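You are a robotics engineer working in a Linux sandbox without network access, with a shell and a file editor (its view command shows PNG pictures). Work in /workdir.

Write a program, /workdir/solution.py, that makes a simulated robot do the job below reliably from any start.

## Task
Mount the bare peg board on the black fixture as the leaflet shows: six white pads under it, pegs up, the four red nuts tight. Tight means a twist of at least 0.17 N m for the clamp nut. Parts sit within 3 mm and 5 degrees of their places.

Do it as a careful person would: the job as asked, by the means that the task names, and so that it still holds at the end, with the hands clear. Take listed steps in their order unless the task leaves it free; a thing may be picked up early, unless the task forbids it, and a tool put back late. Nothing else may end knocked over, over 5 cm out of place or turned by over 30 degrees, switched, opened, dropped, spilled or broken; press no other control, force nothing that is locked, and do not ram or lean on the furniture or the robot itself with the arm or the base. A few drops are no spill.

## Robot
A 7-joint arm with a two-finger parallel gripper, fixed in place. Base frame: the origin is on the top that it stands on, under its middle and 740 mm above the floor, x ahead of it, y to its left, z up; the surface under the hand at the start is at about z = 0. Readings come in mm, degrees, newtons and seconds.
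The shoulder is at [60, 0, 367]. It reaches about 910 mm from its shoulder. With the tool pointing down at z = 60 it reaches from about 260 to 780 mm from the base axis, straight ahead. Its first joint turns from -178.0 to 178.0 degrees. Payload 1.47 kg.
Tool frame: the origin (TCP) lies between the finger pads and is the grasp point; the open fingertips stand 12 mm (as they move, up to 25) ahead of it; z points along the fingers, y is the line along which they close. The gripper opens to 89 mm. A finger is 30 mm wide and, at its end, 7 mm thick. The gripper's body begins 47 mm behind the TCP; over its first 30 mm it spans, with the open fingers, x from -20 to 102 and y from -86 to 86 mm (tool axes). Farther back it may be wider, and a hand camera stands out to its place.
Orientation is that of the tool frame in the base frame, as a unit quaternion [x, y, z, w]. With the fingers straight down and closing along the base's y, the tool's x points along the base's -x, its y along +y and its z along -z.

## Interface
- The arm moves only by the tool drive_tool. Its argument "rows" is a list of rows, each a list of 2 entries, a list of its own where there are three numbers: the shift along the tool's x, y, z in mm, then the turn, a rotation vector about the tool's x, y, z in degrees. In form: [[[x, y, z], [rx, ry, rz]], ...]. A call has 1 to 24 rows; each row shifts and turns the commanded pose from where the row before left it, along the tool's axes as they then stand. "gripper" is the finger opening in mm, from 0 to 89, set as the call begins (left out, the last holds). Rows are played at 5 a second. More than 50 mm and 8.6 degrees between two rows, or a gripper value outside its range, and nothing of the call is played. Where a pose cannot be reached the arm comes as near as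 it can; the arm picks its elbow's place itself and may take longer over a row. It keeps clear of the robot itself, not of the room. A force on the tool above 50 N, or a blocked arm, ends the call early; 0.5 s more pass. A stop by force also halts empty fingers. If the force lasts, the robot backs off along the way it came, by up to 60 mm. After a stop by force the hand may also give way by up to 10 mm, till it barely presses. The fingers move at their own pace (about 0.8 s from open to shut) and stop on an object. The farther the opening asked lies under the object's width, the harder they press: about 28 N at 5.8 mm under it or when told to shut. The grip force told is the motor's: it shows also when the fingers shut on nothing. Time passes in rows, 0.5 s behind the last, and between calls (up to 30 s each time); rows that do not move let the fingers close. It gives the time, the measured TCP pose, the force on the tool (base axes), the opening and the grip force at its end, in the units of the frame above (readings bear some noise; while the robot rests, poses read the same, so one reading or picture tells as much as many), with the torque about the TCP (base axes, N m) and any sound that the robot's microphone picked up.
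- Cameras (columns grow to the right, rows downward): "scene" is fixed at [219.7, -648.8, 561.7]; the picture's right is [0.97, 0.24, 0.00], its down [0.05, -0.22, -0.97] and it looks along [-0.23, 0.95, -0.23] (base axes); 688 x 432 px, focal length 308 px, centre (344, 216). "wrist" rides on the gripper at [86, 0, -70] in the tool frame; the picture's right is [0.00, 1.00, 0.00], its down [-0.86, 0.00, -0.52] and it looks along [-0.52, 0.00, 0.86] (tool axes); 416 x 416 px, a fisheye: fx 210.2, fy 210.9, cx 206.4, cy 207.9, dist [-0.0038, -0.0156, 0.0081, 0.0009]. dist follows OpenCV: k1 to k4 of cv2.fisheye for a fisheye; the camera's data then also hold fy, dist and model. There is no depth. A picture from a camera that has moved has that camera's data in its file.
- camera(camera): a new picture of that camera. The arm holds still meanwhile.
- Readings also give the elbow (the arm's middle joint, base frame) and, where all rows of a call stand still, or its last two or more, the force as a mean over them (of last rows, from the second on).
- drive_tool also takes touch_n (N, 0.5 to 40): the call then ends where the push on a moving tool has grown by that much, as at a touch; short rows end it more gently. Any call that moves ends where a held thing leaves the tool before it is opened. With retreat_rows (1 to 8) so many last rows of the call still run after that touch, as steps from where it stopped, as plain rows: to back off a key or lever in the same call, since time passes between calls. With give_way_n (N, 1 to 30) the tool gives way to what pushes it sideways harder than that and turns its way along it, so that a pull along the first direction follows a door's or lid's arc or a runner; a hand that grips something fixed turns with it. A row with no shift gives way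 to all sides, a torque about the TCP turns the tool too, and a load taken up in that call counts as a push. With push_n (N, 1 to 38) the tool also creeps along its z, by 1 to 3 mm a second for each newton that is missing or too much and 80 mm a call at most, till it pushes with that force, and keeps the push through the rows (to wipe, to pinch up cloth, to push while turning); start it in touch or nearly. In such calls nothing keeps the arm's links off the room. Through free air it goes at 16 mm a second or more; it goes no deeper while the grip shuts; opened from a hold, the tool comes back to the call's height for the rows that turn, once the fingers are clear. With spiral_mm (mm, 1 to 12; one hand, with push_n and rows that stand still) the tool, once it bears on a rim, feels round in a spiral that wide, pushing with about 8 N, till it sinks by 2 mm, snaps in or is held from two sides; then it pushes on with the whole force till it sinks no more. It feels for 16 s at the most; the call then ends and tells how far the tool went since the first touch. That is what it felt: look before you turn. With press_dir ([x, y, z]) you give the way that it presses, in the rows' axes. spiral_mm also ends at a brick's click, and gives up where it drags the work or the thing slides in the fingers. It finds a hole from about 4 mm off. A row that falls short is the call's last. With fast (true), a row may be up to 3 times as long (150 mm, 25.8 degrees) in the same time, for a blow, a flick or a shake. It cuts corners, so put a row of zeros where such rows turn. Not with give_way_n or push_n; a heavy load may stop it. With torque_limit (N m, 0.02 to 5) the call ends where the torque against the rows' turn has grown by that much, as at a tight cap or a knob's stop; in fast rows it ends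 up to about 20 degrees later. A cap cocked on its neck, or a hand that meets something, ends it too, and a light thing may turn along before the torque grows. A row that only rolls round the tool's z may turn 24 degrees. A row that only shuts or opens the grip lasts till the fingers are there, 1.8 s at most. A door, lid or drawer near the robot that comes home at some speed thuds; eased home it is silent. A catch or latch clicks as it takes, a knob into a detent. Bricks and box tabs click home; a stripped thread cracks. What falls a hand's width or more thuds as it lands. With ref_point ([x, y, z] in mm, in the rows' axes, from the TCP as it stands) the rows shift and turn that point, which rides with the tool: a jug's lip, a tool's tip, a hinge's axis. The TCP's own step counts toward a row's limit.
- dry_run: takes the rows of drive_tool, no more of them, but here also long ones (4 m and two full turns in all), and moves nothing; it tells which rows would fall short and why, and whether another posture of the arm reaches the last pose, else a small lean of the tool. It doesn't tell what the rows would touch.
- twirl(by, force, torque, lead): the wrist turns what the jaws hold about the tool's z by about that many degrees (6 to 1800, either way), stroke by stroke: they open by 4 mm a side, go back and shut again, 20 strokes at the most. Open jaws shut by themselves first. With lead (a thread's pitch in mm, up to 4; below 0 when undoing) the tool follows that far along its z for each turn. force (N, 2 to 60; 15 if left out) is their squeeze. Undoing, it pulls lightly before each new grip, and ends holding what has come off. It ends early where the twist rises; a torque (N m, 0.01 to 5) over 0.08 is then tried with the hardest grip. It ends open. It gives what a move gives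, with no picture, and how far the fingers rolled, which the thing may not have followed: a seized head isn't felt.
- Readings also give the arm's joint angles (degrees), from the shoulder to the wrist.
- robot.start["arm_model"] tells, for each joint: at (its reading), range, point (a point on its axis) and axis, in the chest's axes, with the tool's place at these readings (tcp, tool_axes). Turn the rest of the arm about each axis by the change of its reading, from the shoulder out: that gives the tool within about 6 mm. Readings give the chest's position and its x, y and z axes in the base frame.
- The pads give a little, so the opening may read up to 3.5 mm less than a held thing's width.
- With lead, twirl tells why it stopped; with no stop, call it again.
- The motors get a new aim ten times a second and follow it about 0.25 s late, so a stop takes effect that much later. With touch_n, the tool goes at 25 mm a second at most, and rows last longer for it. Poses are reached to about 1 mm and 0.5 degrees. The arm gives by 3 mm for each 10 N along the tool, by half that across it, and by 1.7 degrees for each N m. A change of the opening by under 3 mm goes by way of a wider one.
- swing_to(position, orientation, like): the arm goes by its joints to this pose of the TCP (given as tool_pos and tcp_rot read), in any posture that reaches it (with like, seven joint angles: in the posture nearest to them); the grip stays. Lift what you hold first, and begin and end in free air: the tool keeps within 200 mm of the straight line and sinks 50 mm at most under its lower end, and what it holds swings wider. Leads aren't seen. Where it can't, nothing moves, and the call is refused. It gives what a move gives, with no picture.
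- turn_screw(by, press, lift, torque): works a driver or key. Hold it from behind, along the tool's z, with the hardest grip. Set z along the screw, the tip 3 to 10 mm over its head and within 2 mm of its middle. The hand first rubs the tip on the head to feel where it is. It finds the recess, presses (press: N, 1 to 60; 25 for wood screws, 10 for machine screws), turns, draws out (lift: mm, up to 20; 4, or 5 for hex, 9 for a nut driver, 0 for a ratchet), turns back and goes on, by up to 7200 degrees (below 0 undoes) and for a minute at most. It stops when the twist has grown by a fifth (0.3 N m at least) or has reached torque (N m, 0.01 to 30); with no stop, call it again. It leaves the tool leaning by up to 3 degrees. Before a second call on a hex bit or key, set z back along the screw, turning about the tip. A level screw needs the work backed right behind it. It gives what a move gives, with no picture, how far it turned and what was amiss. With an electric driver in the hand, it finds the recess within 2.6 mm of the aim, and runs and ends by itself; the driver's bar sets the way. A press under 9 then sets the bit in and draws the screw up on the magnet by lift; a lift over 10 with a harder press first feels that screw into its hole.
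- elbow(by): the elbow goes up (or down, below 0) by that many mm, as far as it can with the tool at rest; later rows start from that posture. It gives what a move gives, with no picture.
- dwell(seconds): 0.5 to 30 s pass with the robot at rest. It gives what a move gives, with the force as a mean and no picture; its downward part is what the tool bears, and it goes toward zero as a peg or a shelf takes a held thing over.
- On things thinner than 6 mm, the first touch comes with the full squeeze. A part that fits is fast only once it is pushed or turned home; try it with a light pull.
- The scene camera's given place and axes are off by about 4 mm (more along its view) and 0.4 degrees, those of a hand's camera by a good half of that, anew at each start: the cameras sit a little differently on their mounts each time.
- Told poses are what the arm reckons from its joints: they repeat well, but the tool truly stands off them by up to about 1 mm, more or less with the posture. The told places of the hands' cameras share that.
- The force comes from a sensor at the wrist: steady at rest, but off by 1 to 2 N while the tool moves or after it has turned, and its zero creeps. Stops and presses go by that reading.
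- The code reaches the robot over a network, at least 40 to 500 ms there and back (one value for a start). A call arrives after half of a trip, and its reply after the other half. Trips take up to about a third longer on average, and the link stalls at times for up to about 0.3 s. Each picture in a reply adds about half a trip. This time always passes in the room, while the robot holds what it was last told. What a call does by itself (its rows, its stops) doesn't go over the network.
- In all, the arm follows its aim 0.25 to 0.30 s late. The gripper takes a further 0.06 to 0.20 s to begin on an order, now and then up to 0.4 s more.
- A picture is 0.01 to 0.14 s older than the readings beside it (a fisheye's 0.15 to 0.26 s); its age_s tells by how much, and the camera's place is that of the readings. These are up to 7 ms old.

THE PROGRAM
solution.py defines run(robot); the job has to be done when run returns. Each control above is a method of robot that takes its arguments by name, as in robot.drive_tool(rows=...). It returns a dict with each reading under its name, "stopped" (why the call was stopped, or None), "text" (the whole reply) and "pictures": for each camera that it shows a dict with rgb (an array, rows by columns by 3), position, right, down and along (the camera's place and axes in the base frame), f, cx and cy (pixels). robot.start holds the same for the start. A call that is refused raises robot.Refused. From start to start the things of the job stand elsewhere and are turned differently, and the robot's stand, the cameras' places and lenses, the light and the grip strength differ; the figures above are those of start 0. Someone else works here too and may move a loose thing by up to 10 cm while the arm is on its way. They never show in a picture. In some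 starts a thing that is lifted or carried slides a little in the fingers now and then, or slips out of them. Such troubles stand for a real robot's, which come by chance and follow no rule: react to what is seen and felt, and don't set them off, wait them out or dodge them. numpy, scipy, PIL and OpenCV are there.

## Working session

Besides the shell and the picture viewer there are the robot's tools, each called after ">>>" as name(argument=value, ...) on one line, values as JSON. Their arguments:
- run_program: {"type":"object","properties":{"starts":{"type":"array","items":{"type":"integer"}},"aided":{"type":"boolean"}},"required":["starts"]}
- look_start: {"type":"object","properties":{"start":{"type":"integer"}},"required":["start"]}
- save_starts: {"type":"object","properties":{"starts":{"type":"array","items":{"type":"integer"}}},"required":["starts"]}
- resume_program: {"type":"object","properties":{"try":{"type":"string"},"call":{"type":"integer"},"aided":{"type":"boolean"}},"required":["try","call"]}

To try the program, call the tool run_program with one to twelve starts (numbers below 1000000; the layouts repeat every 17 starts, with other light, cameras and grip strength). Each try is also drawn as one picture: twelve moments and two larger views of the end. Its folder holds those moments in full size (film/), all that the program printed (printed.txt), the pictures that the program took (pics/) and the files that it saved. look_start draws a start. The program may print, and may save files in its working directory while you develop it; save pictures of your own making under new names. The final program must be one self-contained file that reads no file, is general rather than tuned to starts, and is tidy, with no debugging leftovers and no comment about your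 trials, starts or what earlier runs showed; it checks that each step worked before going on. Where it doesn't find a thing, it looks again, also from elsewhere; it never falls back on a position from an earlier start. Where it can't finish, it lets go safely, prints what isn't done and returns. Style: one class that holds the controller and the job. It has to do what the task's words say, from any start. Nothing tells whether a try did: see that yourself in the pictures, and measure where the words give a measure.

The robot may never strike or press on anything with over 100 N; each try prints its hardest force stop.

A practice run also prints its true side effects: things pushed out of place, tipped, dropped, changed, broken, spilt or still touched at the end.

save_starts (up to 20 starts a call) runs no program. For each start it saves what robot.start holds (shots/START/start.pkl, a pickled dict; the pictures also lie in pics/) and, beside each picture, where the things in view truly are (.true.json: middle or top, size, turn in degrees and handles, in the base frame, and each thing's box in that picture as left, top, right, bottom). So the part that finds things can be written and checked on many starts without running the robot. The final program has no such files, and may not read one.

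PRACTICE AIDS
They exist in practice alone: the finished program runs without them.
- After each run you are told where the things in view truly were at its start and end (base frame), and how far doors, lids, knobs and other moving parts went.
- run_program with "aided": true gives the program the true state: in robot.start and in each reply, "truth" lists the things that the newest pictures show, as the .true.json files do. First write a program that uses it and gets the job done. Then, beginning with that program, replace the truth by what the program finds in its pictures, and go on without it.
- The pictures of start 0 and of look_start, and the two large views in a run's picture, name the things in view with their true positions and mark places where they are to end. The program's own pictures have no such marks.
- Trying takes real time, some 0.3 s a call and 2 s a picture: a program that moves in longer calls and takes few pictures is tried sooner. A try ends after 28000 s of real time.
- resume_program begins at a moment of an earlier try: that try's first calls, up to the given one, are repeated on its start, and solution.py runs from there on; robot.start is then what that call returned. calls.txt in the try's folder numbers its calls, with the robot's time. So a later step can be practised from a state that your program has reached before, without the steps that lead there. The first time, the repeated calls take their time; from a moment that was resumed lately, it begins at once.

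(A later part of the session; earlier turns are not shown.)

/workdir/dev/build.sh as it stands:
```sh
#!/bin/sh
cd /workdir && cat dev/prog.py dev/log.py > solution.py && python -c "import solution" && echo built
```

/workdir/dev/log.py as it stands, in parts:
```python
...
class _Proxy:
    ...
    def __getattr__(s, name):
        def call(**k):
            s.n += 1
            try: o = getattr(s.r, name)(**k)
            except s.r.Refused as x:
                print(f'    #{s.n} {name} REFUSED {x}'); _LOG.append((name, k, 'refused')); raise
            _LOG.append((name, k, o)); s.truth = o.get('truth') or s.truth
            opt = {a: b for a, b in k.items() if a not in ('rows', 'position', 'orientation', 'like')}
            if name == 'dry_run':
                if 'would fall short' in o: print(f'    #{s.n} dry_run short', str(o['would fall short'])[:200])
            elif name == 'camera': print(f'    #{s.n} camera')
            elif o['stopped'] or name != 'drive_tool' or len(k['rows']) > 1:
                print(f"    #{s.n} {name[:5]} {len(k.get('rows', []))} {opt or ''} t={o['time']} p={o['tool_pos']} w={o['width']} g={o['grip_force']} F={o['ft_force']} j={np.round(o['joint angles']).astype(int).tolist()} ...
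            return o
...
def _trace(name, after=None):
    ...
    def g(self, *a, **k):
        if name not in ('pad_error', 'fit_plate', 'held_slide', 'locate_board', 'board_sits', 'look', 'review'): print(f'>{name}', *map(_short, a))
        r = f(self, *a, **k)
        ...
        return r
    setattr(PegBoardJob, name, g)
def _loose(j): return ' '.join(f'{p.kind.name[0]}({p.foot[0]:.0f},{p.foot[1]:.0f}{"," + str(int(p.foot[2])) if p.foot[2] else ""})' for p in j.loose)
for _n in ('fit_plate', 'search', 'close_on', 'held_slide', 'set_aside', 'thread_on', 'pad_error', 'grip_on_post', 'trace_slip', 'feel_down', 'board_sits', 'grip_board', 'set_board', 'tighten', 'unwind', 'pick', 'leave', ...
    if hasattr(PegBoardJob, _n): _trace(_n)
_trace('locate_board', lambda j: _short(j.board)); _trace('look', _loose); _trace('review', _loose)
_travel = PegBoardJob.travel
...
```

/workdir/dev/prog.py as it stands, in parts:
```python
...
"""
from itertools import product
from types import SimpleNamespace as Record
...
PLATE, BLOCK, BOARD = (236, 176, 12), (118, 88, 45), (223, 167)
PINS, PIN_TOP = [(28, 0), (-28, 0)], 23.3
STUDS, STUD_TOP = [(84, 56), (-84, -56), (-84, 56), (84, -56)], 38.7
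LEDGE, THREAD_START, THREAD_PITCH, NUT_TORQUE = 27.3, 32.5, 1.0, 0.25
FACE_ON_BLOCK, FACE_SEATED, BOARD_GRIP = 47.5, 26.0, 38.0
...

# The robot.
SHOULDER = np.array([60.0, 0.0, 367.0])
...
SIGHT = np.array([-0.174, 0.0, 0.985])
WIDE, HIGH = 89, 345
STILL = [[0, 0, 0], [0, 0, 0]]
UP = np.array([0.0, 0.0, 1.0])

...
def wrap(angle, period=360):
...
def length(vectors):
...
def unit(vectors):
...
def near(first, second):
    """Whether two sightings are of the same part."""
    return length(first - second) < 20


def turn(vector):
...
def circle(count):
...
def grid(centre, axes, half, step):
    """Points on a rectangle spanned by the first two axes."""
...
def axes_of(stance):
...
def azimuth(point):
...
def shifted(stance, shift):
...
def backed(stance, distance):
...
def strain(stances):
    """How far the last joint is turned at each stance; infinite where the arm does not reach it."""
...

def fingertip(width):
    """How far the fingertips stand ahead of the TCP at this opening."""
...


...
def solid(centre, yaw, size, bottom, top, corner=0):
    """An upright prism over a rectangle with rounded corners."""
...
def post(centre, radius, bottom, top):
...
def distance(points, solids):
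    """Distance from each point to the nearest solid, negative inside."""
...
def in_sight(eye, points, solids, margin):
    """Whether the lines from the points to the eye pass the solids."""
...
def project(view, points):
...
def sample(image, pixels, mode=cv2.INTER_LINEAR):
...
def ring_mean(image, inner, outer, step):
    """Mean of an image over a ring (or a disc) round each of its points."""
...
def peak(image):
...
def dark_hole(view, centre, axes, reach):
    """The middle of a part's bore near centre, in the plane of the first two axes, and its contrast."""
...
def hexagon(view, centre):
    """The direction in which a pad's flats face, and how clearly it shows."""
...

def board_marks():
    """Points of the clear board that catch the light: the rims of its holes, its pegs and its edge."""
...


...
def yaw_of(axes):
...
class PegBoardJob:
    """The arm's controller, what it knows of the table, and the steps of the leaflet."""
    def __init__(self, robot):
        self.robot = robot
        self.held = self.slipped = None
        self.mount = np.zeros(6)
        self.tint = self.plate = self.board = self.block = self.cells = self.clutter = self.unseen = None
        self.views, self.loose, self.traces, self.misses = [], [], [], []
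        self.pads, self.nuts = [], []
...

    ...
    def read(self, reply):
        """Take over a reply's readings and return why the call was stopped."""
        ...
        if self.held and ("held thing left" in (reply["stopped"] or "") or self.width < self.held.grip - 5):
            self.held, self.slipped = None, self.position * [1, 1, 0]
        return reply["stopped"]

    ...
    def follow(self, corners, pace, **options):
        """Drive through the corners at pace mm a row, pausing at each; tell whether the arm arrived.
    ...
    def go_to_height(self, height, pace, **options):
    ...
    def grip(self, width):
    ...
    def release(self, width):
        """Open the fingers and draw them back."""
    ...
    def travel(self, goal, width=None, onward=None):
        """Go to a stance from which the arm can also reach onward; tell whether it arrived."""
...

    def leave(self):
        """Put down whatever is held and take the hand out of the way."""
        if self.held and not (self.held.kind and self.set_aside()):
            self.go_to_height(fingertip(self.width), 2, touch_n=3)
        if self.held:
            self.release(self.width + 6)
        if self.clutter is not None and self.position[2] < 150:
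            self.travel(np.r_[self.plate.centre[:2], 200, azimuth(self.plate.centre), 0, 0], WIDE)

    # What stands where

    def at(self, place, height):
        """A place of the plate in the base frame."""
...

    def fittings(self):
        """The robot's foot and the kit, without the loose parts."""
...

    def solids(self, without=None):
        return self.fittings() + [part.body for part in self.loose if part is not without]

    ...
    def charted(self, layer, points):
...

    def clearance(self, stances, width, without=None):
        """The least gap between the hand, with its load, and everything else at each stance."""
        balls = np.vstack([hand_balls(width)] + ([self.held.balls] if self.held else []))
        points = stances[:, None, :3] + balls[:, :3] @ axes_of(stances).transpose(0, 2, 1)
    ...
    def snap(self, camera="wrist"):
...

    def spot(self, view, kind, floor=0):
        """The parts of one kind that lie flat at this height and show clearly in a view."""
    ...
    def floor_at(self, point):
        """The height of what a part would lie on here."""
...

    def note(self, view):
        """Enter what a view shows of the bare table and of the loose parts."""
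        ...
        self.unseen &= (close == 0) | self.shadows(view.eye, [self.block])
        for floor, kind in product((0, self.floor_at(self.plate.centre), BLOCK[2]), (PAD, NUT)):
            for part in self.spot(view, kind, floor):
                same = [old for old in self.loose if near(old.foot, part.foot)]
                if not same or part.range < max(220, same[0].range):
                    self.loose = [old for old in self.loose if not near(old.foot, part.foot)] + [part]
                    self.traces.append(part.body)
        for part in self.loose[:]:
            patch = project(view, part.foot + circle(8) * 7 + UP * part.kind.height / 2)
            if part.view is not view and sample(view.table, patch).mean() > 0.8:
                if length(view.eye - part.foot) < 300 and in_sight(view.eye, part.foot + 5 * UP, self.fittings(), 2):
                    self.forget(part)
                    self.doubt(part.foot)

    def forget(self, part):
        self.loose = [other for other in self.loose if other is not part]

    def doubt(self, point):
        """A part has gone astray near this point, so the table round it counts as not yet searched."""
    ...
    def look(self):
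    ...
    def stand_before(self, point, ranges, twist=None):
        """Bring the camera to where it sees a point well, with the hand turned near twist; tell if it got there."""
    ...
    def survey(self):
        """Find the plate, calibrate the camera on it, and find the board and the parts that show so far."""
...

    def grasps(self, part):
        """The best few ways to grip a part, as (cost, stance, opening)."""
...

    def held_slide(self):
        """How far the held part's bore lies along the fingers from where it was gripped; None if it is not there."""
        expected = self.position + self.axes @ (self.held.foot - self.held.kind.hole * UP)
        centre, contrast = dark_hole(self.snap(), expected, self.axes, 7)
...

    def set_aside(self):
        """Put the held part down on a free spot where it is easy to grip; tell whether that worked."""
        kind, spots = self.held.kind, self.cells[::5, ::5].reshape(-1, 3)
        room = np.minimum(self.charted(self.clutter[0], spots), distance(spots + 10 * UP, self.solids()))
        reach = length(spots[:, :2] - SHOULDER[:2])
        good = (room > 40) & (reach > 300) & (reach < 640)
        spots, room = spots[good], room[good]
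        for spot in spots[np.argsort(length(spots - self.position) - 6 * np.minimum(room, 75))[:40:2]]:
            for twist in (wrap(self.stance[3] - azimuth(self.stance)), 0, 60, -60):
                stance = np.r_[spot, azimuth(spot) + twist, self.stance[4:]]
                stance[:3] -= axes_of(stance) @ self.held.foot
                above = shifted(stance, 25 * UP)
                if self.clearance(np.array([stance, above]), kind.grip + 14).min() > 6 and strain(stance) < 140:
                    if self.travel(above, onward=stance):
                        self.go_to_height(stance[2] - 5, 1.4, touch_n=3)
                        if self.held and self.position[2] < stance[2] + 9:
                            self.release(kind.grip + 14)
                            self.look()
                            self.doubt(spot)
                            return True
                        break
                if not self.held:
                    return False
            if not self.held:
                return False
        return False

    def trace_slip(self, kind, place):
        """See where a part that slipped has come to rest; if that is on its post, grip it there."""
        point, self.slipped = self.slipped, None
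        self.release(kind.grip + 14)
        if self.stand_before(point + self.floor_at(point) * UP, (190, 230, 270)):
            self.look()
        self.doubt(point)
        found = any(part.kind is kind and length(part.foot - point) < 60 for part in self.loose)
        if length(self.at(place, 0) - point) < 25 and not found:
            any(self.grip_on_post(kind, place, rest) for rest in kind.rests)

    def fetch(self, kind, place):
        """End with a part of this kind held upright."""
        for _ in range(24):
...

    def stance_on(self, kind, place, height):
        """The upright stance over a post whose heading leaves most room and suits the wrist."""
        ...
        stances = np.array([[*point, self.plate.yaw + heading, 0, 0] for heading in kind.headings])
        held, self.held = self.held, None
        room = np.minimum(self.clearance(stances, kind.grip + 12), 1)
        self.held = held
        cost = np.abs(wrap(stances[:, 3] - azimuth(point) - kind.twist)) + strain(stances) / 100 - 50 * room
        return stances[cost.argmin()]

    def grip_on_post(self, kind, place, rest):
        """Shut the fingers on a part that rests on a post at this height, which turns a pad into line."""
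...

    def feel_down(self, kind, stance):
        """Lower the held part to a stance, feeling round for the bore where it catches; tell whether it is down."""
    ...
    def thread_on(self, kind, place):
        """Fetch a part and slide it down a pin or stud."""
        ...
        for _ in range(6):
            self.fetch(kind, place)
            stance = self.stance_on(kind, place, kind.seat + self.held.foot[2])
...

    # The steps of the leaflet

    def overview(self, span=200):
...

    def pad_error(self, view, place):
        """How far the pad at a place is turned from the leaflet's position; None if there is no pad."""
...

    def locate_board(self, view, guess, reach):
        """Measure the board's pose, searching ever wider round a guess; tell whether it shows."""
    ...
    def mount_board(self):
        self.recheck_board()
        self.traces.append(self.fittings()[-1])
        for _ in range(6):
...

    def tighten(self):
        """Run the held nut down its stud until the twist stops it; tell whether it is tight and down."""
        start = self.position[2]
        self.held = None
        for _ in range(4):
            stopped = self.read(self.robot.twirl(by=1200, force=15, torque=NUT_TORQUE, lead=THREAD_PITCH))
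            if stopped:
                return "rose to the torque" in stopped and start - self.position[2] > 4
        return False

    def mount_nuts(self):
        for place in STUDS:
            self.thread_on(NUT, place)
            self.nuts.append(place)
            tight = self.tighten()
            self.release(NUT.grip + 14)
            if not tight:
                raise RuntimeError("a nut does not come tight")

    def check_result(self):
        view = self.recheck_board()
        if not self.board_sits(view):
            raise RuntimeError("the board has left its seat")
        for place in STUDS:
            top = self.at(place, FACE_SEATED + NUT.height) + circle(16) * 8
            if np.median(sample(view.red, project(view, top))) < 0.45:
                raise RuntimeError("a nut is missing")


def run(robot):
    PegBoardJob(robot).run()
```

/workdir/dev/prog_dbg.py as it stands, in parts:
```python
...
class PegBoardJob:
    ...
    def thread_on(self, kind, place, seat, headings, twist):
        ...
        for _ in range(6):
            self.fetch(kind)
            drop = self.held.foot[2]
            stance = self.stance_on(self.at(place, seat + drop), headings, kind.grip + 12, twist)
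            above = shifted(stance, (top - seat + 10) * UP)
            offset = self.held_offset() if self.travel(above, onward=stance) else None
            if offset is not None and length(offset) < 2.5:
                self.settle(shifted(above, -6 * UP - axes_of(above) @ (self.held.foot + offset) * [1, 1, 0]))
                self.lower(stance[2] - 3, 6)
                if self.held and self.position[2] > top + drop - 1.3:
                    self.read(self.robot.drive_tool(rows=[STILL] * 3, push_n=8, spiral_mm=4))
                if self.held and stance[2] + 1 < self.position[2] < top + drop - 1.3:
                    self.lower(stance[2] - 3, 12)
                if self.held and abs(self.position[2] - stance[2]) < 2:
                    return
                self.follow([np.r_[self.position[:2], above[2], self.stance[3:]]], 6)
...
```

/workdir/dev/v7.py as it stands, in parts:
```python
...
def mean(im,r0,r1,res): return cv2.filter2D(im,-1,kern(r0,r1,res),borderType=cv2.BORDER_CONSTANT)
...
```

```bash
cd /workdir; cp dev/prog.py dev/prog_v2.py; python - <<'E'
s=open('dev/prog.py').read()
def rep(a,b,n=1):
    global s
    assert s.count(a)==n,(a,s.count(a))
    s=s.replace(a,b)
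def cut(a,b,new):
    global s
    i=s.index(a); j=s.index(b,i)
    s=s[:i]+new+s[j:]
cut("LEDGE, THREAD_START","# The robot.",'''THREAD_PITCH, NUT_TORQUE = 1.0, 0.25
FACE_ON_BLOCK, FACE_SEATED, BOARD_GRIP = 47.5, 26.0, 38.0

# The small parts: their sizes, how they are gripped, and how they go on to their posts.
PAD = Record(name="pad", radius=18, height=14, bulk=(16.6, 12), hole=15.2, grip=31.0, square=31.5, tip_height=2.0,
             seat=PLATE[2], slack=6, twist=0, headings=np.arange(30, 390, 60))
NUT = Record(name="nut", radius=12.5, height=16, bulk=(12.3, 16), hole=16.7, grip=23.4, square=26.5, tip_height=5.5,
             seat=32.5, slack=3.5, twist=40, headings=np.arange(0, 360, 10))

''')
rep('''WIDE, HIGH = 89, 345
''','''WIDE, HIGH = 89, 345
LEANS = np.arange(-40, 53)
''')
rep('''def fingertip(width):''','''def righting(axis):
    """The lean that brings a held part's axis (in the tool frame) nearest to upright, and the tilt that is left."""
    rise = axis[..., :1] * np.sin(np.radians(LEANS)) - axis[..., 2:] * np.cos(np.radians(LEANS))
    return LEANS[rise.argmax(-1)], np.degrees(np.arccos(np.clip(rise.max(-1), -1, 1)))


def fingertip(width):''')
rep('''def board_marks():''','''def shows_boss(view, centre):
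    """Whether a pad shows the shaded wall of its boss round its bore, as it does with the right side up."""
    toward = circle(36)[circle(36) @ unit((view.eye - centre) * [1, 1, 0]) > 0.5]
    points = centre + toward[:, None] * np.arange(5.5, 14, 0.5)[:, None]
    light = np.log(sample(view.grey, project(view, points), cv2.INTER_CUBIC) + 8).mean(0)
    return ((light[:-8] + light[8:]) / 2 - light[4:-4]).max() > 0.025


def colour_of(view, kind):
    """The pixels that have the colour of this kind of part."""
    if kind is NUT:
        return view.red > 0.45
    return (view.pale > 0.055) & (view.pale < 0.19) & (np.abs(view.red + 0.03) < 0.08) & (view.grey > 0.4 * view.level)


def blobs(view, mask, points, radius):
    """Those of the points (a grid of 2 mm) at which the mask shows a lone blob of this size, best first."""
    cover = sample(mask, project(view, points))
    score = ring_mean(cover, 0, radius + 5, 2) - 0.5 * ring_mean(cover, radius + 14, radius + 20, 2)
    tops = (score >= cv2.dilate(score, np.ones((11, 11)))) & (score > 0.25) & (ring_mean(cover, 0, radius, 2) > 0.45)
    return points[tops][np.argsort(-score[tops])]


def silhouette(view, middle, axis, bulk):
    """The outline of a cylinder in a view, in eighths of a pixel."""
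    across = unit(np.cross(axis, view.eye - middle))
    ring = circle(16)[:, :2] @ [across, np.cross(axis, across)] * bulk[0]
    ends = np.vstack([ring + axis * bulk[1] / 2, ring - axis * bulk[1] / 2])
    return cv2.convexHull(np.int32(8 * project(view, middle + ends)))


def fit_cylinder(views, votes, guess, bulk):
    """The middle and axis of the cylinder whose outlines gather the most votes, and the share that they gather."""
    def pose(state):
        return guess + state[:3], turn([*(6 * state[3:]), 0])[:, 2]

    def cost(state):
        masks = [cv2.fillConvexPoly(np.zeros((110, 110), np.float32), silhouette(view, *pose(state), bulk) - 8 * corner,
                                    1, shift=3) for view, corner in zip(views, corners)]
        return -np.mean([np.vdot(mask, patch) / (mask.sum() + 1) for mask, patch in zip(masks, patches)] if share
                        else [np.vdot(mask, patch) for mask, patch in zip(masks, patches)])

    corners = [np.int32(project(view, guess)) - 55 for view in views]
    patches = [cv2.getRectSubPix(np.float32(vote), (110, 110), (corner + 54.5).tolist())
               for vote, corner in zip(votes, corners)]
    share = False
    starts = [np.r_[0, 0, 0, tilt * direction[:2]] for tilt, count in ((7, 3), (15, 5)) for direction in circle(count)]
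    best = min((minimize(cost, start, method="Nelder-Mead", options=dict(
        initial_simplex=start + 5 * np.vstack([np.zeros(5), np.eye(5)]), xatol=0.2, fatol=1, maxfev=300))
        for start in starts), key=lambda fit: fit.fun).x
    share = True
    return *pose(best), -cost(best)


def board_marks():''')
rep('''        self.held = self.slipped = None
        self.mount''','''        self.held = self.astray = None
        self.mount''')
rep("self.views, self.loose, self.traces, self.misses = [], [], [], []","self.views, self.loose, self.traces, self.misses, self.decoys = [], [], [], [], []")
rep("self.held, self.slipped = None, self.position * [1, 1, 0]","self.held, self.astray = None, Record(point=self.position, axis=UP)")
rep("        self.held = self.slipped = None\n        self.grip(44)","        self.held = self.astray = None\n        self.grip(44)")
cut("    def fittings(self):","    def solids(self",'''    def decks(self):
        """The plate, the block and the board."""
        solids = [solid(self.plate.centre, self.plate.yaw, PLATE, 0, PLATE[2])] + ([self.block] if self.block else [])
        if self.board and not (self.held and self.held.kind is None):
            sag = 4.5 + np.abs(self.board.axes[2, :2]) @ BOARD / 2
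            face = self.board.centre[2]
            solids.append(solid(self.board.centre, yaw_of(self.board.axes), BOARD, face - sag, face + sag - 2))
        return solids

    def ground(self, points):
        """Where things would come to lie at these points."""
        level = points * [1, 1, 0]
        tops = [body.top * (distance(level + (body.top - 1) * UP, [body]) < 0) for body in self.decks()]
        return level + np.max(tops, 0)[..., None] * UP

    def fittings(self):
        """The robot's foot and the kit, without the loose parts."""
        solids = [solid((0, 45), 0, (274, 350), 58, 100), post(SHOULDER, 66, 0, 420), post((-103, 175), 45, 0, 900)]
        solids += [post(self.at(place, 0), 3, 0, PIN_TOP if place in PINS else STUD_TOP) for place in PINS + STUDS]
        solids += [post(self.at(place, 0), PAD.radius, 0, PLATE[2] + PAD.height) for place in self.pads]
        solids += [post(self.at(place, 0), NUT.radius, 0, FACE_SEATED + NUT.height) for place in self.nuts]
        return solids + self.decks()

''')
cut("    def spot(self, view, kind, floor=0):","    def note(self, view):",'''    def spot(self, view, kind):
        """The parts of one kind that lie flat on the table and show clearly in a view."""
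        half, radius = min(400, 1.7 * view.eye[2]), kind.grip / 2 - 1.5
        points = grid(np.r_[view.eye[:2], kind.height / 2], np.eye(3), (half, half), 2)
        fittings, parts = self.fittings(), []
        for middle in blobs(view, colour_of(view, kind) * view.valid, points, radius):
            centre, contrast = dark_hole(view, np.r_[middle[:2], kind.hole], np.eye(3), 9)
            foot, span = centre * [1, 1, 0], length(view.eye - centre)
            if span > 430 or contrast < 0.25 or length(foot[:2] - middle[:2]) > 8.5 or distance(foot, fittings) < 9:
                continue
            whole = sample(view.valid, project(view, centre + circle(12) * 9)).min() > 0.9
            if not whole or not in_sight(view.eye, centre, fittings, 2) or any(near(foot, p.foot) for p in parts):
                continue
            ring = middle + circle(36) * (radius + 17)
            pixels = project(view, ring)
            shown = (sample(view.valid, pixels) > 0.9) & in_sight(view.eye, ring * [1, 1, 0], fittings, 0)
            alone = sample(view.table, pixels)[shown].sum() / max(shown.sum(), 10)
            axis, yaw, clarity = UP, 0, 1
            if kind is PAD:
                axis = UP if span > 190 or shows_boss(view, centre) else -UP
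                face = centre - 3.2 * UP * (axis is UP)
                yaw, clarity = hexagon(view, face)
                clarity *= np.percentile(sample(view.grey, project(view, face + circle(24) * 12)), 20) > view.level / 2
            if alone > 0.93 and clarity > 0.0125 or alone > 0.6 and clarity > 0.022 and contrast > 0.42:
                parts.append(Record(kind=kind, foot=foot, middle=foot + UP * kind.height / 2, axis=axis, yaw=yaw,
                                    range=span, view=view, body=post(foot, kind.radius, 0, kind.height)))
        return parts

''')
rep('''        for floor, kind in product((0, self.floor_at(self.plate.centre), BLOCK[2]), (PAD, NUT)):
            for part in self.spot(view, kind, floor):
                same = [old for old in self.loose if near(old.foot, part.foot)]
                if not same or part.range < max(220, same[0].range):
                    self.loose = [old for old in self.loose if not near(old.foot, part.foot)] + [part]
                    self.traces.append(part.body)
        for part in self.loose[:]:
            patch = project(view, part.foot + circle(8) * 7 + UP * part.kind.height / 2)
            if part.view is not view and sample(view.table, patch).mean() > 0.8:
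                if length(view.eye - part.foot) < 300 and in_sight(view.eye, part.foot + 5 * UP, self.fittings(), 2):
                    self.forget(part)
                    self.doubt(part.foot)

    def forget(self, part):
        self.loose = [other for other in self.loose if other is not part]
''','''        for part in self.spot(view, PAD) + self.spot(view, NUT):
            if all(part.range < max(190, old.range) for old in self.loose if near(old.foot, part.foot)):
                self.enter(part)
        for part in self.loose:
            if part.view is not view and sample(view.table, project(view, part.middle + circle(8) * 7)).mean() > 0.8:
                if length(view.eye - part.middle) < 300 and in_sight(view.eye, part.middle, self.fittings(), 2):
                    self.forget(part.foot)
                    self.doubt(part.foot)

    def enter(self, part):
        self.forget(part.foot)
        self.loose.append(part)
        self.traces.append(part.body)

    def forget(self, point):
        self.loose = [part for part in self.loose if not near(part.foot, point)]
''')
rep('''    return length(first - second) < 20''','''    return length(first[:2] - second[:2]) < 20''')
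cut("    def grasps(self, part):","    def held_slide(self):",'''    def votes(self, view, kind):
        """Per pixel: 1 for this kind's colour, -1 for any other, 0 where the hand or a known part of it shows."""
        votes = np.float32(view.valid * (2 * colour_of(view, kind) - 1))
        mounted = [self.at(place, PLATE[2] + 7) for place in self.pads] if kind is PAD else [
            self.at(place, FACE_SEATED + 8) for place in self.nuts]
        for middle in mounted + [part.middle for part in self.loose if part.kind is kind]:
            cv2.fillConvexPoly(votes, silhouette(view, middle, UP, (kind.radius + 2, kind.height + 3)), 0, shift=3)
        return votes

    def inspect(self, kind, point, axis=UP):
        """Look round a point for parts of this kind, also for one that is tipped over or off the table.

        Of the two ends of a tipped part, the one nearer to axis counts as its top.
        """
        if not self.stand_before(self.ground(point), (200, 250)):
            return
        view = self.look()
        points = self.ground(grid(point, np.eye(3), (130, 130), 2)) + 10 * UP
        strays = [middle for middle in blobs(view, self.votes(view, kind) > 0, points, kind.grip / 2 - 1.5)
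                  if self.charted(self.clutter[2], middle) > 0 and not any(near(middle, d) for d in self.decoys)]
        for guess in strays[:2]:
            views = [self.look() for shift in circle(3) * 60 if self.stand_before(guess + shift, (150, 190, 230))]
            if len(views) < 2 or any(near(part.foot, guess) for part in self.loose):
                continue
            middle, top, share = fit_cylinder(views, [self.votes(view, kind) for view in views], guess, kind.bulk)
            foot = self.ground(middle)
            if share < 0.5 or not 2 < middle[2] - foot[2] < 32:
                self.decoys.append(guess)
                continue
            top = top if top @ (axis + 0.2 * UP) > 0 else -top
            self.enter(Record(kind=kind, foot=foot, middle=middle, axis=top, yaw=None, range=190, view=views[-1],
                              body=post(foot, kind.radius + 2, 0, middle[2] + kind.radius)))
            return

    def grasps(self, part):
        """The best few ways to grip a part so that it can be set upright, as (cost, stance, opening)."""
        kind, tipped = part.kind, abs(part.axis[2]) < 0.95
        if tipped:
            headings, skews = np.degrees(np.arctan2(part.axis[1], part.axis[0])) + np.array([0, 180]), (0, -15, 15)
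        elif kind is PAD and part.yaw is not None:
            headings, skews = part.yaw + kind.headings, (0, -10, 10, -20, 20)
        else:
            headings, skews = range(0, 360, 15), (0,)
        options = np.array(list(product(headings, skews, (0, 12, -12, 22, -22, 32, -32, 42, -40, 52))), float)
        stances = np.zeros((len(options), 6))
        stances[:, 3], stances[:, 4] = options[:, 0] + options[:, 1], options[:, 2]
        axes, tip, lean = axes_of(stances), fingertip(kind.grip), np.radians(options[:, 2])
        righted, tilt = righting(part.axis @ axes)
        shift = 8 * np.sign(lean) * (np.abs(righted - options[:, 2]) > 60)
        ahead = tip * np.sin(lean) - 15 * np.clip(options[:, 2] / 35, -1, 1) * np.cos(lean) + shift
        stances[:, :2] = part.middle[:2] - ahead[:, None] * unit(axes[:, :2, 0])
        floor = max(part.foot[2], part.middle[2] - (kind.radius if tipped else kind.height / 2))
        stances[:, 2] = floor + np.where(lean, 2, kind.tip_height) + tip * np.cos(lean) + 15 * np.abs(np.sin(lean))
        hovers = backed(stances, 45)
        change = np.abs(wrap(stances[:, 3] - self.stance[3]))
        away = length(hovers[:, :3] - self.position) + change / 2 + np.abs(stances[:, 4] - self.stance[4])
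        cost = (np.maximum(strain(stances), strain(hovers)) / 20 + away / 100 - 15 * (away < 12) + 3 * tilt
                + 40 * (lean != 0) + np.abs(options[:, 2]) / 2 + 4 * np.abs(options[:, 1])
                - 1000 * (part.axis is not UP))
        missed = [stance for foot, stance in self.misses if near(foot, part.foot)]
        for stance in missed:
            cost += 45 * (length(wrap(stances[:, 3:] - stance[3:])) < 25)
        usable = np.flatnonzero(np.isfinite(cost) & (len(missed) < 6))
        found = []
        for spare in (14, 8) if len(usable) else ():
            opening = spare + (2 * kind.radius if part.yaw is None else kind.grip)
            gap = np.min([self.clearance(backed(stances[usable], back), opening, part) for back in (0, 15, 30, 45)], 0)
            found += [(cost[k] - 2 * min(free, 7) - spare, stances[k], opening)
                      for k, free in zip(usable, gap) if free > 0]
        return sorted(found, key=lambda grasp: grasp[0])[:3]

    def plans(self, kind):
        plans = [(*grasp, part) for part in self.loose if part.kind is kind for grasp in self.grasps(part)]
        return sorted(plans, key=lambda plan: plan[0])

    def search(self, kind):
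        """Look over what is not yet searched, then over all the table again, until a part can be gripped."""
        for _ in range(2):
            for _ in range(24):
                room = self.unseen & (self.clutter[1] > 0) & (distance(self.cells + 70 * UP, self.fittings()) > 0)
                if room.sum() < 30:
                    break
                away = length(self.cells - self.plate.centre) + length(self.cells - self.position) / 2
                target = self.cells[peak(cv2.blur(np.float32(room), (25, 25)) * room * np.exp(-away / 200))]
                self.unseen &= length(self.cells - target) > 50
                self.inspect(kind, target)
                if self.plans(kind):
                    return
            self.unseen, self.decoys = length(self.cells - self.plate.centre) < 500, []
        raise RuntimeError(f"no {kind.name} is to be found within reach")

    def last_look(self, part, stance, opening):
        """See a part from close by just before it is gripped; return that sighting, if any."""
        if part.view is not self.views[-1] or part.range > 190:
            if part.yaw is None:
                self.forget(part.foot)
                self.inspect(part.kind, part.foot, part.axis)
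            elif (self.travel(backed(stance, 45), opening, stance) if -15 < stance[4] < 35 and part.axis is UP
                  and not any(near(foot, part.foot) for foot, _ in self.misses)
                  else self.stand_before(part.foot + 50 * unit((part.foot - SHOULDER) * [1, 1, 0]), (150, 175))):
                self.look()
        fresh = [seen for seen in self.loose if seen.view is self.views[-1] and seen.kind is part.kind]
        return next((seen for seen in fresh if near(seen.foot, part.foot)), None)

    def pick(self, kind):
        """Grip the handiest loose part, or search for one; remember a try that fails."""
        plans = self.plans(kind)
        if not plans:
            return self.search(kind)
        _, stance, opening, part = plans[0]
        seen = self.last_look(part, stance, opening)
        for _, stance, opening in self.grasps(seen)[:2] if seen else ():
            if self.travel(backed(stance, 45), opening, stance):
                if self.close_on(seen, stance, opening):
                    self.misses = [miss for miss in self.misses if not near(miss[0], part.foot)]
                    return self.forget(seen.foot)
                break
            self.misses.append((part.foot, stance))
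        self.misses.append((part.foot, stance))
        self.forget(part.foot)
        self.astray = Record(point=part.foot, axis=part.axis if part.yaw is None else UP)

    def close_on(self, part, stance, opening):
        """Go down round a part and shut the fingers; tell whether they hold it by its flanks."""
        kind = part.kind
        if self.follow([stance], 3, touch_n=5):
            self.grip(0)
            if kind.grip - 1.5 < self.width < 2 * kind.radius + 1.5:
                middle, axis = (part.middle - self.position) @ self.axes * [1, 0, 1], part.axis @ self.axes
                ready = part.axis is UP and not stance[4] and self.width < kind.square
                rim = middle + circle(8) * (kind.radius - 6)
                balls = np.c_[rim, np.full(8, 7.5)] if ready else np.r_[middle, kind.radius + 1][None]
                self.held = Record(kind=kind, grip=kind.grip, middle=middle, axis=axis, ready=ready, balls=balls)
                return True
        self.release(opening)
        return False

''')
rep("(self.held.foot - self.held.kind.hole * UP)","(self.held.middle - (self.held.kind.hole - self.held.kind.height / 2) * UP)")
cut("    def set_aside(self):","    def stance_on(",'''    def set_aside(self):
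        """Put the held part down on a free spot, as near to upright as the hand can lean."""
        held, spots = self.held, self.cells[::5, ::5].reshape(-1, 3)
        opening = 2 * held.kind.radius + 10
        room = np.minimum(self.charted(self.clutter[0], spots), distance(spots + 10 * UP, self.solids()))
        reach = length(spots[:, :2] - SHOULDER[:2])
        good = (room > 40) & (reach > 300) & (reach < 640)
        spots, room = spots[good], room[good]
        lean, tilt = righting(held.axis)
        rest = np.abs([np.sin(np.radians(tilt)), np.cos(np.radians(tilt))]) @ [held.kind.radius, held.kind.height / 2]
        order = np.argsort(length(spots - self.position) - 6 * np.minimum(room, 75))[:60:3]
        for spot, twist in product(spots[order], (wrap(self.stance[3] - azimuth(self.stance)), 0, 50, -50, 100, -100)):
            stance = np.r_[spot[:2], rest, azimuth(spot) + twist, lean, 0]
            axes = axes_of(stance)
            stance[:3] -= axes @ held.middle
            stance[2] = max(stance[2], 15 * abs(axes[2, 0]) - fingertip(held.grip) * axes[2, 2])
            above = shifted(stance, 25 * UP)
            if strain(stance) < 140 and self.clearance(stance[None], opening, load=False) > 4:
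                if self.travel(above, onward=stance):
                    self.go_to_height(stance[2] - 5, 1.4, touch_n=3)
                    if self.held and self.position[2] < stance[2] + 10:
                        self.release(opening)
                        self.astray = Record(point=spot, axis=axes @ held.axis)
                if not self.held:
                    return
        raise RuntimeError(f"there is no room to put a {held.kind.name} down")

    def fetch(self, kind):
        """End with a part of this kind held upright and square."""
        for _ in range(40):
            if self.astray:
                astray, self.astray = self.astray, None
                if self.width < kind.grip:
                    self.release(kind.grip + 14)
                self.inspect(kind, astray.point, astray.axis)
                self.doubt(astray.point)
            elif not self.held:
                self.pick(kind)
            elif self.held.ready:
                return
            else:
                self.set_aside()
        raise RuntimeError(f"no {kind.name} could be gripped")

''')
rep('''        held, self.held = self.held, None
        room = np.minimum(self.clearance(stances, kind.grip + 12), 1)
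        self.held = held
''','''        room = np.minimum(self.clearance(stances, kind.grip + 12, load=False), 1)
''')
rep("def clearance(self, stances, width, without=None):","def clearance(self, stances, width, without=None, load=True):")
rep("([self.held.balls] if self.held else []))","([self.held.balls] if self.held and load else []))")
cut("    def grip_on_post(","    def feel_down(","")
cut("            self.fetch(kind, place)","    # The steps of the leaflet",'''            self.fetch(kind)
            stance = self.stance_on(kind, place, kind.seat + self.held.middle[2] + kind.height / 2)
            above = shifted(stance, (top - kind.seat + 10) * UP)
            slide = self.held_slide() if self.travel(above, onward=stance) else None
            if slide is not None:
                aside = (self.held.middle[0] + slide) * axes_of(above)[:, 0]
                if self.follow([shifted(above, -aside - 5 * UP)], 10) and self.feel_down(kind, stance):
                    return
                self.go_to_height(above[2], 6)
            if self.held:
                self.held.ready = False
        raise RuntimeError(f"a {kind.name} does not go on")

''')
cut("    def pad_error(","    def locate_board(",'''    def pad_sits(self, view, place):
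        """Whether a pad is at this place with its flats turned as the leaflet shows."""
        centre = self.at(place, PLATE[2] + 10)
        top, around = (np.median(sample(view.grey, project(view, centre + circle(24) * r))) for r in (13.5, 23))
        return top > 1.6 * around and abs(wrap(hexagon(view, centre)[0] - self.plate.yaw, 60)) < 3.5

    def mount_pads(self):
        """Mount the middle pads, then the corner pads; one that does not sit is taken off and mounted again."""
        for places in (PINS, PINS + STUDS):
            for _ in range(8):
                for place in [place for place in places if place not in self.pads]:
                    self.thread_on(PAD, place)
                    self.pads.append(place)
                    self.release(PAD.grip + 12)
                view = self.overview()
                amiss = [place for place in self.pads if not self.pad_sits(view, place)]
                if not amiss:
                    break
                self.pads.remove(amiss[0])
                self.astray = Record(point=self.at(amiss[0], 0), axis=UP)
            else:
                raise RuntimeError("the pads do not sit as the leaflet shows")

''')
rep("self.traces.append(self.fittings()[-1])","self.traces.append(self.decks()[-1])")
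cut("    def tighten(self):","    def check_result(",'''    def tighten(self):
        """Run the held nut down its stud until the twist stops it; tell whether it did."""
        height, lowest = self.position[2], FACE_SEATED + self.held.middle[2] + NUT.height / 2
        self.held = None
        for _ in range(4):
            stopped = self.read(self.robot.twirl(by=1200, force=15, torque=NUT_TORQUE, lead=THREAD_PITCH))
            if "rose to the torque" in (stopped or ""):
                return True
            height -= THREAD_PITCH * self.reply["fingers rolled"] / 360
            self.go_to_height(max(height, lowest), 2, touch_n=3)
        return False

    def nut_is_down(self):
        """Feel with shut fingers whether the top of the nut under them is as low as on a clamped board."""
        self.grip(0)
        top = FACE_SEATED + NUT.height + fingertip(0)
        self.go_to_height(top + 9, 12)
        self.go_to_height(top - 4, 0.8, touch_n=2)
        error = self.position[2] - top
        self.release(WIDE)
        return abs(error) < 2.5

    def mount_nuts(self):
        for place in STUDS:
            for _ in range(3):
                self.thread_on(NUT, place)
                tight = self.tighten()
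                self.release(NUT.grip + 14)
                if tight:
                    break
                self.astray = Record(point=self.position, axis=UP)
            self.nuts.append(place)
            if not (tight and self.nut_is_down()):
                raise RuntimeError("a nut does not clamp the board")

''')
cut("    def leave(self):","    # What stands where",'''    def leave(self):
        """Put down whatever is held and take the hand out of the way."""
        if self.held and self.held.kind:
            with suppress(RuntimeError):
                self.set_aside()
        if self.held:
            self.go_to_height(fingertip(self.width), 2, touch_n=3)
            self.release(self.width + 6)
        if self.plate and self.clutter is not None and self.position[2] < 150:
            self.travel(np.r_[self.plate.centre[:2], 200, azimuth(self.plate.centre), 0, 0], WIDE)

''')
rep("from itertools import product","from contextlib import suppress\nfrom itertools import product")
open('dev/prog.py','w').write(s)

s=open('dev/log.py').read()
rep("'grip_on_post', 'trace_slip', 'feel_down'","'inspect', 'feel_down', 'nut_is_down', 'pad_sits'")
rep("""{"," + str(int(p.foot[2])) if p.foot[2] else ""})'""","""{"," + str(int(p.foot[2])) if p.foot[2] else ""}{"" if p.axis is UP else " AXIS" + str(np.round(p.axis * 10)) + " z%.0f" % p.middle[2]})'""")
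rep("_trace('locate_board'","""_fc = fit_cylinder
def fit_cylinder(views, votes, guess, bulk):
    r = _fc(views, votes, guess, bulk); print('  fit_cylinder', guess, '->', r[0], np.round(r[1] * 100), round(r[2], 2)); return r
_trace('locate_board'""")
rep("'board_sits', 'look', 'review')","'board_sits', 'look', 'review', 'pad_sits')")
rep("            elif name == 'camera': print(f'    #{s.n} camera')","""            elif name == 'camera': print(f'    #{s.n} camera', *[f"{t['name'][-3:]}{t['centre']} yaw {t['yaw']} TILT {t['tilt']}" for t in o.get('truth') or [] if t['tilt'] > 2])""")
open('dev/log.py','w').write(s)
E
grep -n "floor_at\|slipped\|\.upright\|\.foot\[2\]" dev/prog.py; sh dev/build.sh
cat > dev/t_flip.py <<'E'

def _test(self):
    self.survey()
    spot = self.spot
    for kind in (NUT, PAD):
        print('=========== make it upside down', kind.name)
        state = dict(fake=True)
        def faked(view, k):
            parts = spot(view, k)
            for p in parts:
                if state['fake'] and k is kind: p.axis = -UP
            return parts
        self.spot = faked
        for _ in range(4):
            self.pick(kind)
            if self.held: break
        state['fake'] = False
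        for p in self.loose: p.axis = UP
        self.spot = spot
        self.set_aside()
        self.fetch(kind)
        print('=========== fetched', kind.name)
        self.snap()
        self.held.ready = False
        self.set_aside(); a = self.astray; self.astray = None
        for sh in circle(3) * 60:
            self.stand_before(a.point + sh, (150, 190)); self.look()
def _run(self):
    try: _test(self)
    finally: self.leave()
PegBoardJob.run = _run
E
cat dev/prog.py dev/log.py dev/t_flip.py > solution.py
```

```text
919:        floor = max(part.foot[2], part.middle[2] - (kind.radius if tipped else kind.height / 2))
built
```

>>> run_program(starts=[2,6], aided=true)

```text
start 2: the program ran to its end; ended at 320 s after 184 calls; force stops 0; side effects: none; picture: runs/016_start2/film.png
truly, at the start (base frame, mm): spacer pad middle [286.0, 156.0, 7.0], turned -124.0 degrees; spacer pad middle [325.0, 61.0, 7.0], turned 0.0 degrees; spacer pad middle [275.0, 217.0, 7.0], turned 125.0 degrees; spacer pad middle [209.0, 322.0, 7.0], turned 37.0 degrees; spacer pad middle [500.0, 163.0, 7.0], turned 40.0 degrees; spacer pad middle [138.0, 460.0, 7.0], turned 32.0 degrees; bare peg board middle [685.0, 290.0, 47.0], turned 0.0 degrees; clamp nut middle [278.0, 372.0, 8.0], turned -175.0 degrees; clamp nut middle [90.0, 302.0, 8.0], turned -179.0 degrees; clamp nut middle [587.0, 251.0, 8.0], turned 50.0 degrees; clamp nut middle [577.0, 320.0, 8.0], turned 89.0 degrees
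truly, at the end (base frame, mm): spacer pad middle [391.0, 130.0, 7.0], turned -138.0 degrees; spacer pad middle [325.0, 61.0, 7.0], turned 0.0 degrees; spacer pad middle [275.0, 217.0, 7.0], turned 125.0 degrees; spacer pad middle [211.0, 310.0, 7.0], turned 36.0 degrees; spacer pad middle [500.0, 163.0, 7.0], turned 40.0 degrees; spacer pad middle [138.0, 460.0, 7.0], turned 32.0 degrees; bare peg board middle [685.0, 290.0, 47.0], turned 0.0 degrees; clamp nut middle [231.0, 410.0, 8.0], turned -84.0 degrees; clamp nut middle [111.0, 310.0, 8.0], turned 178.0 degrees; clamp nut middle [587.0, 251.0, 8.0], turned 50.0 degrees; clamp nut middle [577.0, 320.0, 8.0], turned 89.0 degrees; fixture leaflet middle [465.0, 573.0, 133.0], turned 1.0 degrees; four-stud bridge middle [20.0, 335.0, 12.0], turned 0.0 degrees; brown led block middle [20.0, 215.0, 13.0], turned 0.0 degrees
n row 20: the force on the tool changed by as much as was asked; the commanded po  
    #160 drive 5 {'gripper': 46} t=280.9 p=[392.5, 130.2, 26.3] w=46.0 g=0.0 F=[0.1, 0.0, 0.1] j=[65, 33, -32, 143, 66, 19, -41]   
    #161 drive 4  t=282.6 p=[392.1, 129.9, 61.3] w=46.0 g=0.0 F=[0.3, 0.0, -0.3] j=[72, 26, -41, 147, 55, 21, -32]   
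    #163 drive 4 {'gripper': 89} t=284.6 p=[355.3, 149.6, 66.4] w=88.8 g=0.0 F=[0.2, 0.0, 0.2] j=[62, 19, -20, 152, 89, 3, -71]   
    #165 camera nut[231.0, 410.0, 8.0] yaw -84.0 TILT 180
<look view n(577,319) n(587,250) p(139,460) n(232,410) n(112,310) p(211,310) p(326,61) p(276,217) p(500,162) p(391,130)
>unwind
    #166 drive 6  t=288.5 p=[410.2, 289.8, 199.9] w=88.8 g=0.0 F=[0.2, -0.1, -0.1] j=[100, 17, -62, 129, 21, 45, -16]   
    #167 drive 5  t=290.4 p=[411.2, 289.8, 344.9] w=88.8 g=0.1 F=[0.2, -0.2, -0.2] j=[113, -10, -70, 117, -10, 67, 8]   
    #168 swing 0  t=292.9 p=[354.4, 244.0, 344.9] w=88.8 g=0.1 F=[0.0, -0.1, -0.2] j=[39, -25, 0, 141, 0, 54, 0]   
    #170 drive 12 {'gripper': 89} t=296.8 p=[272.4, 170.8, 65.9] w=88.8 g=0.1 F=[0.3, -0.2, -0.3] j=[8, 11, 24, 162, -74, 14, 139]   
    #172 camera nut[231.0, 410.0, 8.0] yaw -84.0 TILT 180
<look view n(577,319) n(587,250) p(139,460) n(232,410) n(112,310) p(211,310) p(500,162) p(276,217) p(391,129) p(326,61)
>unwind
    #173 drive 12  t=301.9 p=[411.8, 288.8, 199.7] w=88.8 g=0.0 F=[0.1, -0.2, -0.2] j=[-11, 12, 51, 130, -14, 43, 11]   
    #174 drive 5  t=303.8 p=[410.8, 288.8, 345.0] w=88.8 g=0.0 F=[0.3, -0.2, -0.1] j=[-14, -6, 52, 118, 5, 66, -4]   
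    #175 swing 0  t=305.9 p=[354.5, 242.9, 345.1] w=88.8 g=0.1 F=[0.4, -0.1, 0.0] j=[39, -25, 0, 141, 0, 54, 0]   
    #177 drive 10 {'gripper': 89} t=309.2 p=[352.1, 99.5, 66.4] w=88.8 g=0.0 F=[0.5, 0.1, -0.1] j=[13, 14, -4, 157, -81, 4, 108]   
    #179 camera nut[231.0, 410.0, 8.0] yaw -84.0 TILT 180
<look view n(577,319) n(587,250) p(139,460) n(232,410) n(112,310) p(211,310) p(276,217) p(326,61) p(500,161) p(392,129)
>leave
>unwind
    #180 drive 11  t=314.0 p=[410.8, 290.2, 199.8] w=88.8 g=0.2 F=[0.2, -0.1, -0.1] j=[1, 10, 39, 130, -10, 43, 7]   
    #181 drive 5  t=315.9 p=[410.4, 290.2, 345.6] w=88.8 g=0.1 F=[0.4, 0.0, -0.4] j=[0, -4, 39, 118, 3, 66, -2]   
    #182 swing 0  t=317.8 p=[354.2, 243.5, 345.2] w=88.8 g=0.1 F=[0.2, 0.1, 0.1] j=[39, -25, 0, 141, 0, 54, 0]   
    #184 drive 5 {'gripper': 89} t=320.1 p=[411.2, 290.1, 200.0] w=88.8 g=0.0 F=[0.1, 0.0, -0.1] j=[38, 8, 1, 130, 0, 42, 0]   
real seconds 332

start 6: the program ran to its end; ended at 464 s after 244 calls; force stops 0; side effects: none; picture: runs/016_start6/film.png
truly, at the start (base frame, mm): spacer pad middle [259.0, -140.0, 7.0], turned 152.0 degrees; spacer pad middle [354.0, 74.0, 7.0], turned 173.0 degrees; spacer pad middle [228.0, 136.0, 7.0], turned -49.0 degrees; spacer pad middle [323.0, -188.0, 7.0], turned -16.0 degrees; spacer pad middle [370.0, -9.0, 7.0], turned 18.0 degrees; spacer pad middle [266.0, 13.0, 7.0], turned -47.0 degrees; bare peg board middle [654.0, -315.0, 47.0], turned -45.0 degrees; clamp nut middle [520.0, -9.0, 8.0], turned 13.0 degrees; clamp nut middle [608.0, -76.0, 8.0], turned 123.0 degrees; clamp nut middle [560.0, -222.0, 8.0], turned 69.0 degrees; clamp nut middle [371.0, -254.0, 8.0], turned 55.0 degrees; fixture leaflet middle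 [675.0, 69.0, 133.0], turned -45.0 degrees; four-stud bridge middle [216.0, 187.0, 12.0], turned -45.0 degrees; black resistor block middle [240.0, 290.0, 12.0], turned -45.0 degrees; brown led block middle [131.0, 103.0, 13.0], turned -45.0 degrees; three-stud bridge middle [166.0, 216.0, 12.0], turned -45.0 degrees
truly, at the end (base frame, mm): 
)
>pick pad
>unwind
    #217 drive 9  t=422.2 p=[459.1, -119.0, 199.9] w=88.8 g=0.0 F=[-0.9, 0.0, -4.3] j=[2, 2, -18, 138, 1, 40, 0]   
    #218 drive 5  t=424.1 p=[457.6, -119.3, 344.9] w=88.8 g=0.0 F=[-0.7, 0.2, -4.6] j=[1, -12, -17, 126, -4, 65, 3]   
    #219 swing 0  t=425.8 p=[388.6, -99.1, 344.9] w=88.8 g=0.1 F=[-0.3, 0.2, -3.7] j=[-16, -34, -1, 147, 0, 56, 0]   
    #221 drive 9 {'gripper': 45.0} t=428.8 p=[279.3, -244.3, 72.0] w=45.3 g=0.0 F=[-0.6, -0.2, -4.2] j=[-30, 13, -14, 157, 16, 11, -33]   
>close_on pad@[ 280.4 -243.8    0. ] [ 280.4 -243.8   26.7  333.7    0.     0. ] 45.0
    #222 drive 17 {'touch_n': 5} t=433.0 p=[280.1, -244.8, 27.5] w=45.3 g=0.1 F=[0.2, -0.2, 0.1] j=[-40, 24, -3, 154, 23, 2, -39]   
    #223 drive 5 {'gripper': 0} t=435.3 p=[280.0, -244.7, 27.5] w=30.9 g=27.8 F=[0.0, -0.3, -0.2] j=[-40, 24, -3, 154, 23, 2, -39]   
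<close_on True 
=========== fetched pad
    #225 camera
>set_aside
    #227 drive 7  t=439.5 p=[277.5, -240.3, 53.2] w=30.9 g=27.6 F=[0.2, -0.2, -0.2] j=[-34, 17, -9, 156, 20, 7, -36]   
    #228 drive 23 {'touch_n': 3} t=444.4 p=[278.1, -240.1, 27.7] w=30.9 g=27.9 F=[-0.2, 0.0, 0.3] j=[-40, 24, -2, 155, 23, 2, -39] stopped in row 20: the force on the tool changed by as much as was asked; the commanded po  
    #229 drive 5 {'gripper': 46} t=446.7 p=[278.1, -240.1, 27.6] w=45.9 g=0.0 F=[-0.1, 0.2, 0.0] j=[-40, 24, -2, 155, 23, 2, -39]   
    #230 drive 4  t=448.4 p=[278.1, -240.3, 62.8] w=45.9 g=0.1 F=[-0.2, 0.2, 0.3] j=[-32, 15, -12, 157, 18, 9, -35]   
    #232 drive 9 {'gripper': 89} t=451.4 p=[241.1, -216.6, 66.0] w=88.5 g=0.1 F=[-0.4, 0.3, 0.9] j=[-96, 13, 43, 166, 24, 2, -101]   
    #234 camera
<look view p(227,136) p(264,14) p(353,75) p(369,-8) n(519,-10) n(559,-223) n(598,-61) p(279,-241) p(259,-139) n(371,-254)
    #236 drive 4 {'gripper': 89} t=455.1 p=[146.0, -244.7, 65.7] w=88.5 g=0.1 F=[0.0, -0.1, 0.7] j=[-125, 12, 52, 170, 31, 0, -108]   
    #238 camera
<look view p(227,136) p(264,14) p(353,75) p(369,-8) n(519,-10) n(559,-223) n(598,-61) n(371,-254) p(259,-139) p(278,-241)
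    #240 drive 5 {'gripper': 89} t=459.1 p=[241.2, -267.2, 65.9] w=88.5 g=0.0 F=[-0.2, 0.1, 1.2] j=[-83, 16, 31, 161, 40, -4, -74]   
    #242 camera
<look view p(227,136) p(264,14) p(353,75) p(369,-8) n(519,-10) n(559,-223) n(598,-61) p(259,-139) p(278,-241) n(370,-254)
>leave
    #244 drive 9 {'gripper': 89} t=463.9 p=[457.5, -119.0, 200.1] w=88.5 g=0.0 F=[-0.1, 0.2, 0.0] j=[-32, 1, 16, 139, 0, 40, 0]   
real seconds 471
```

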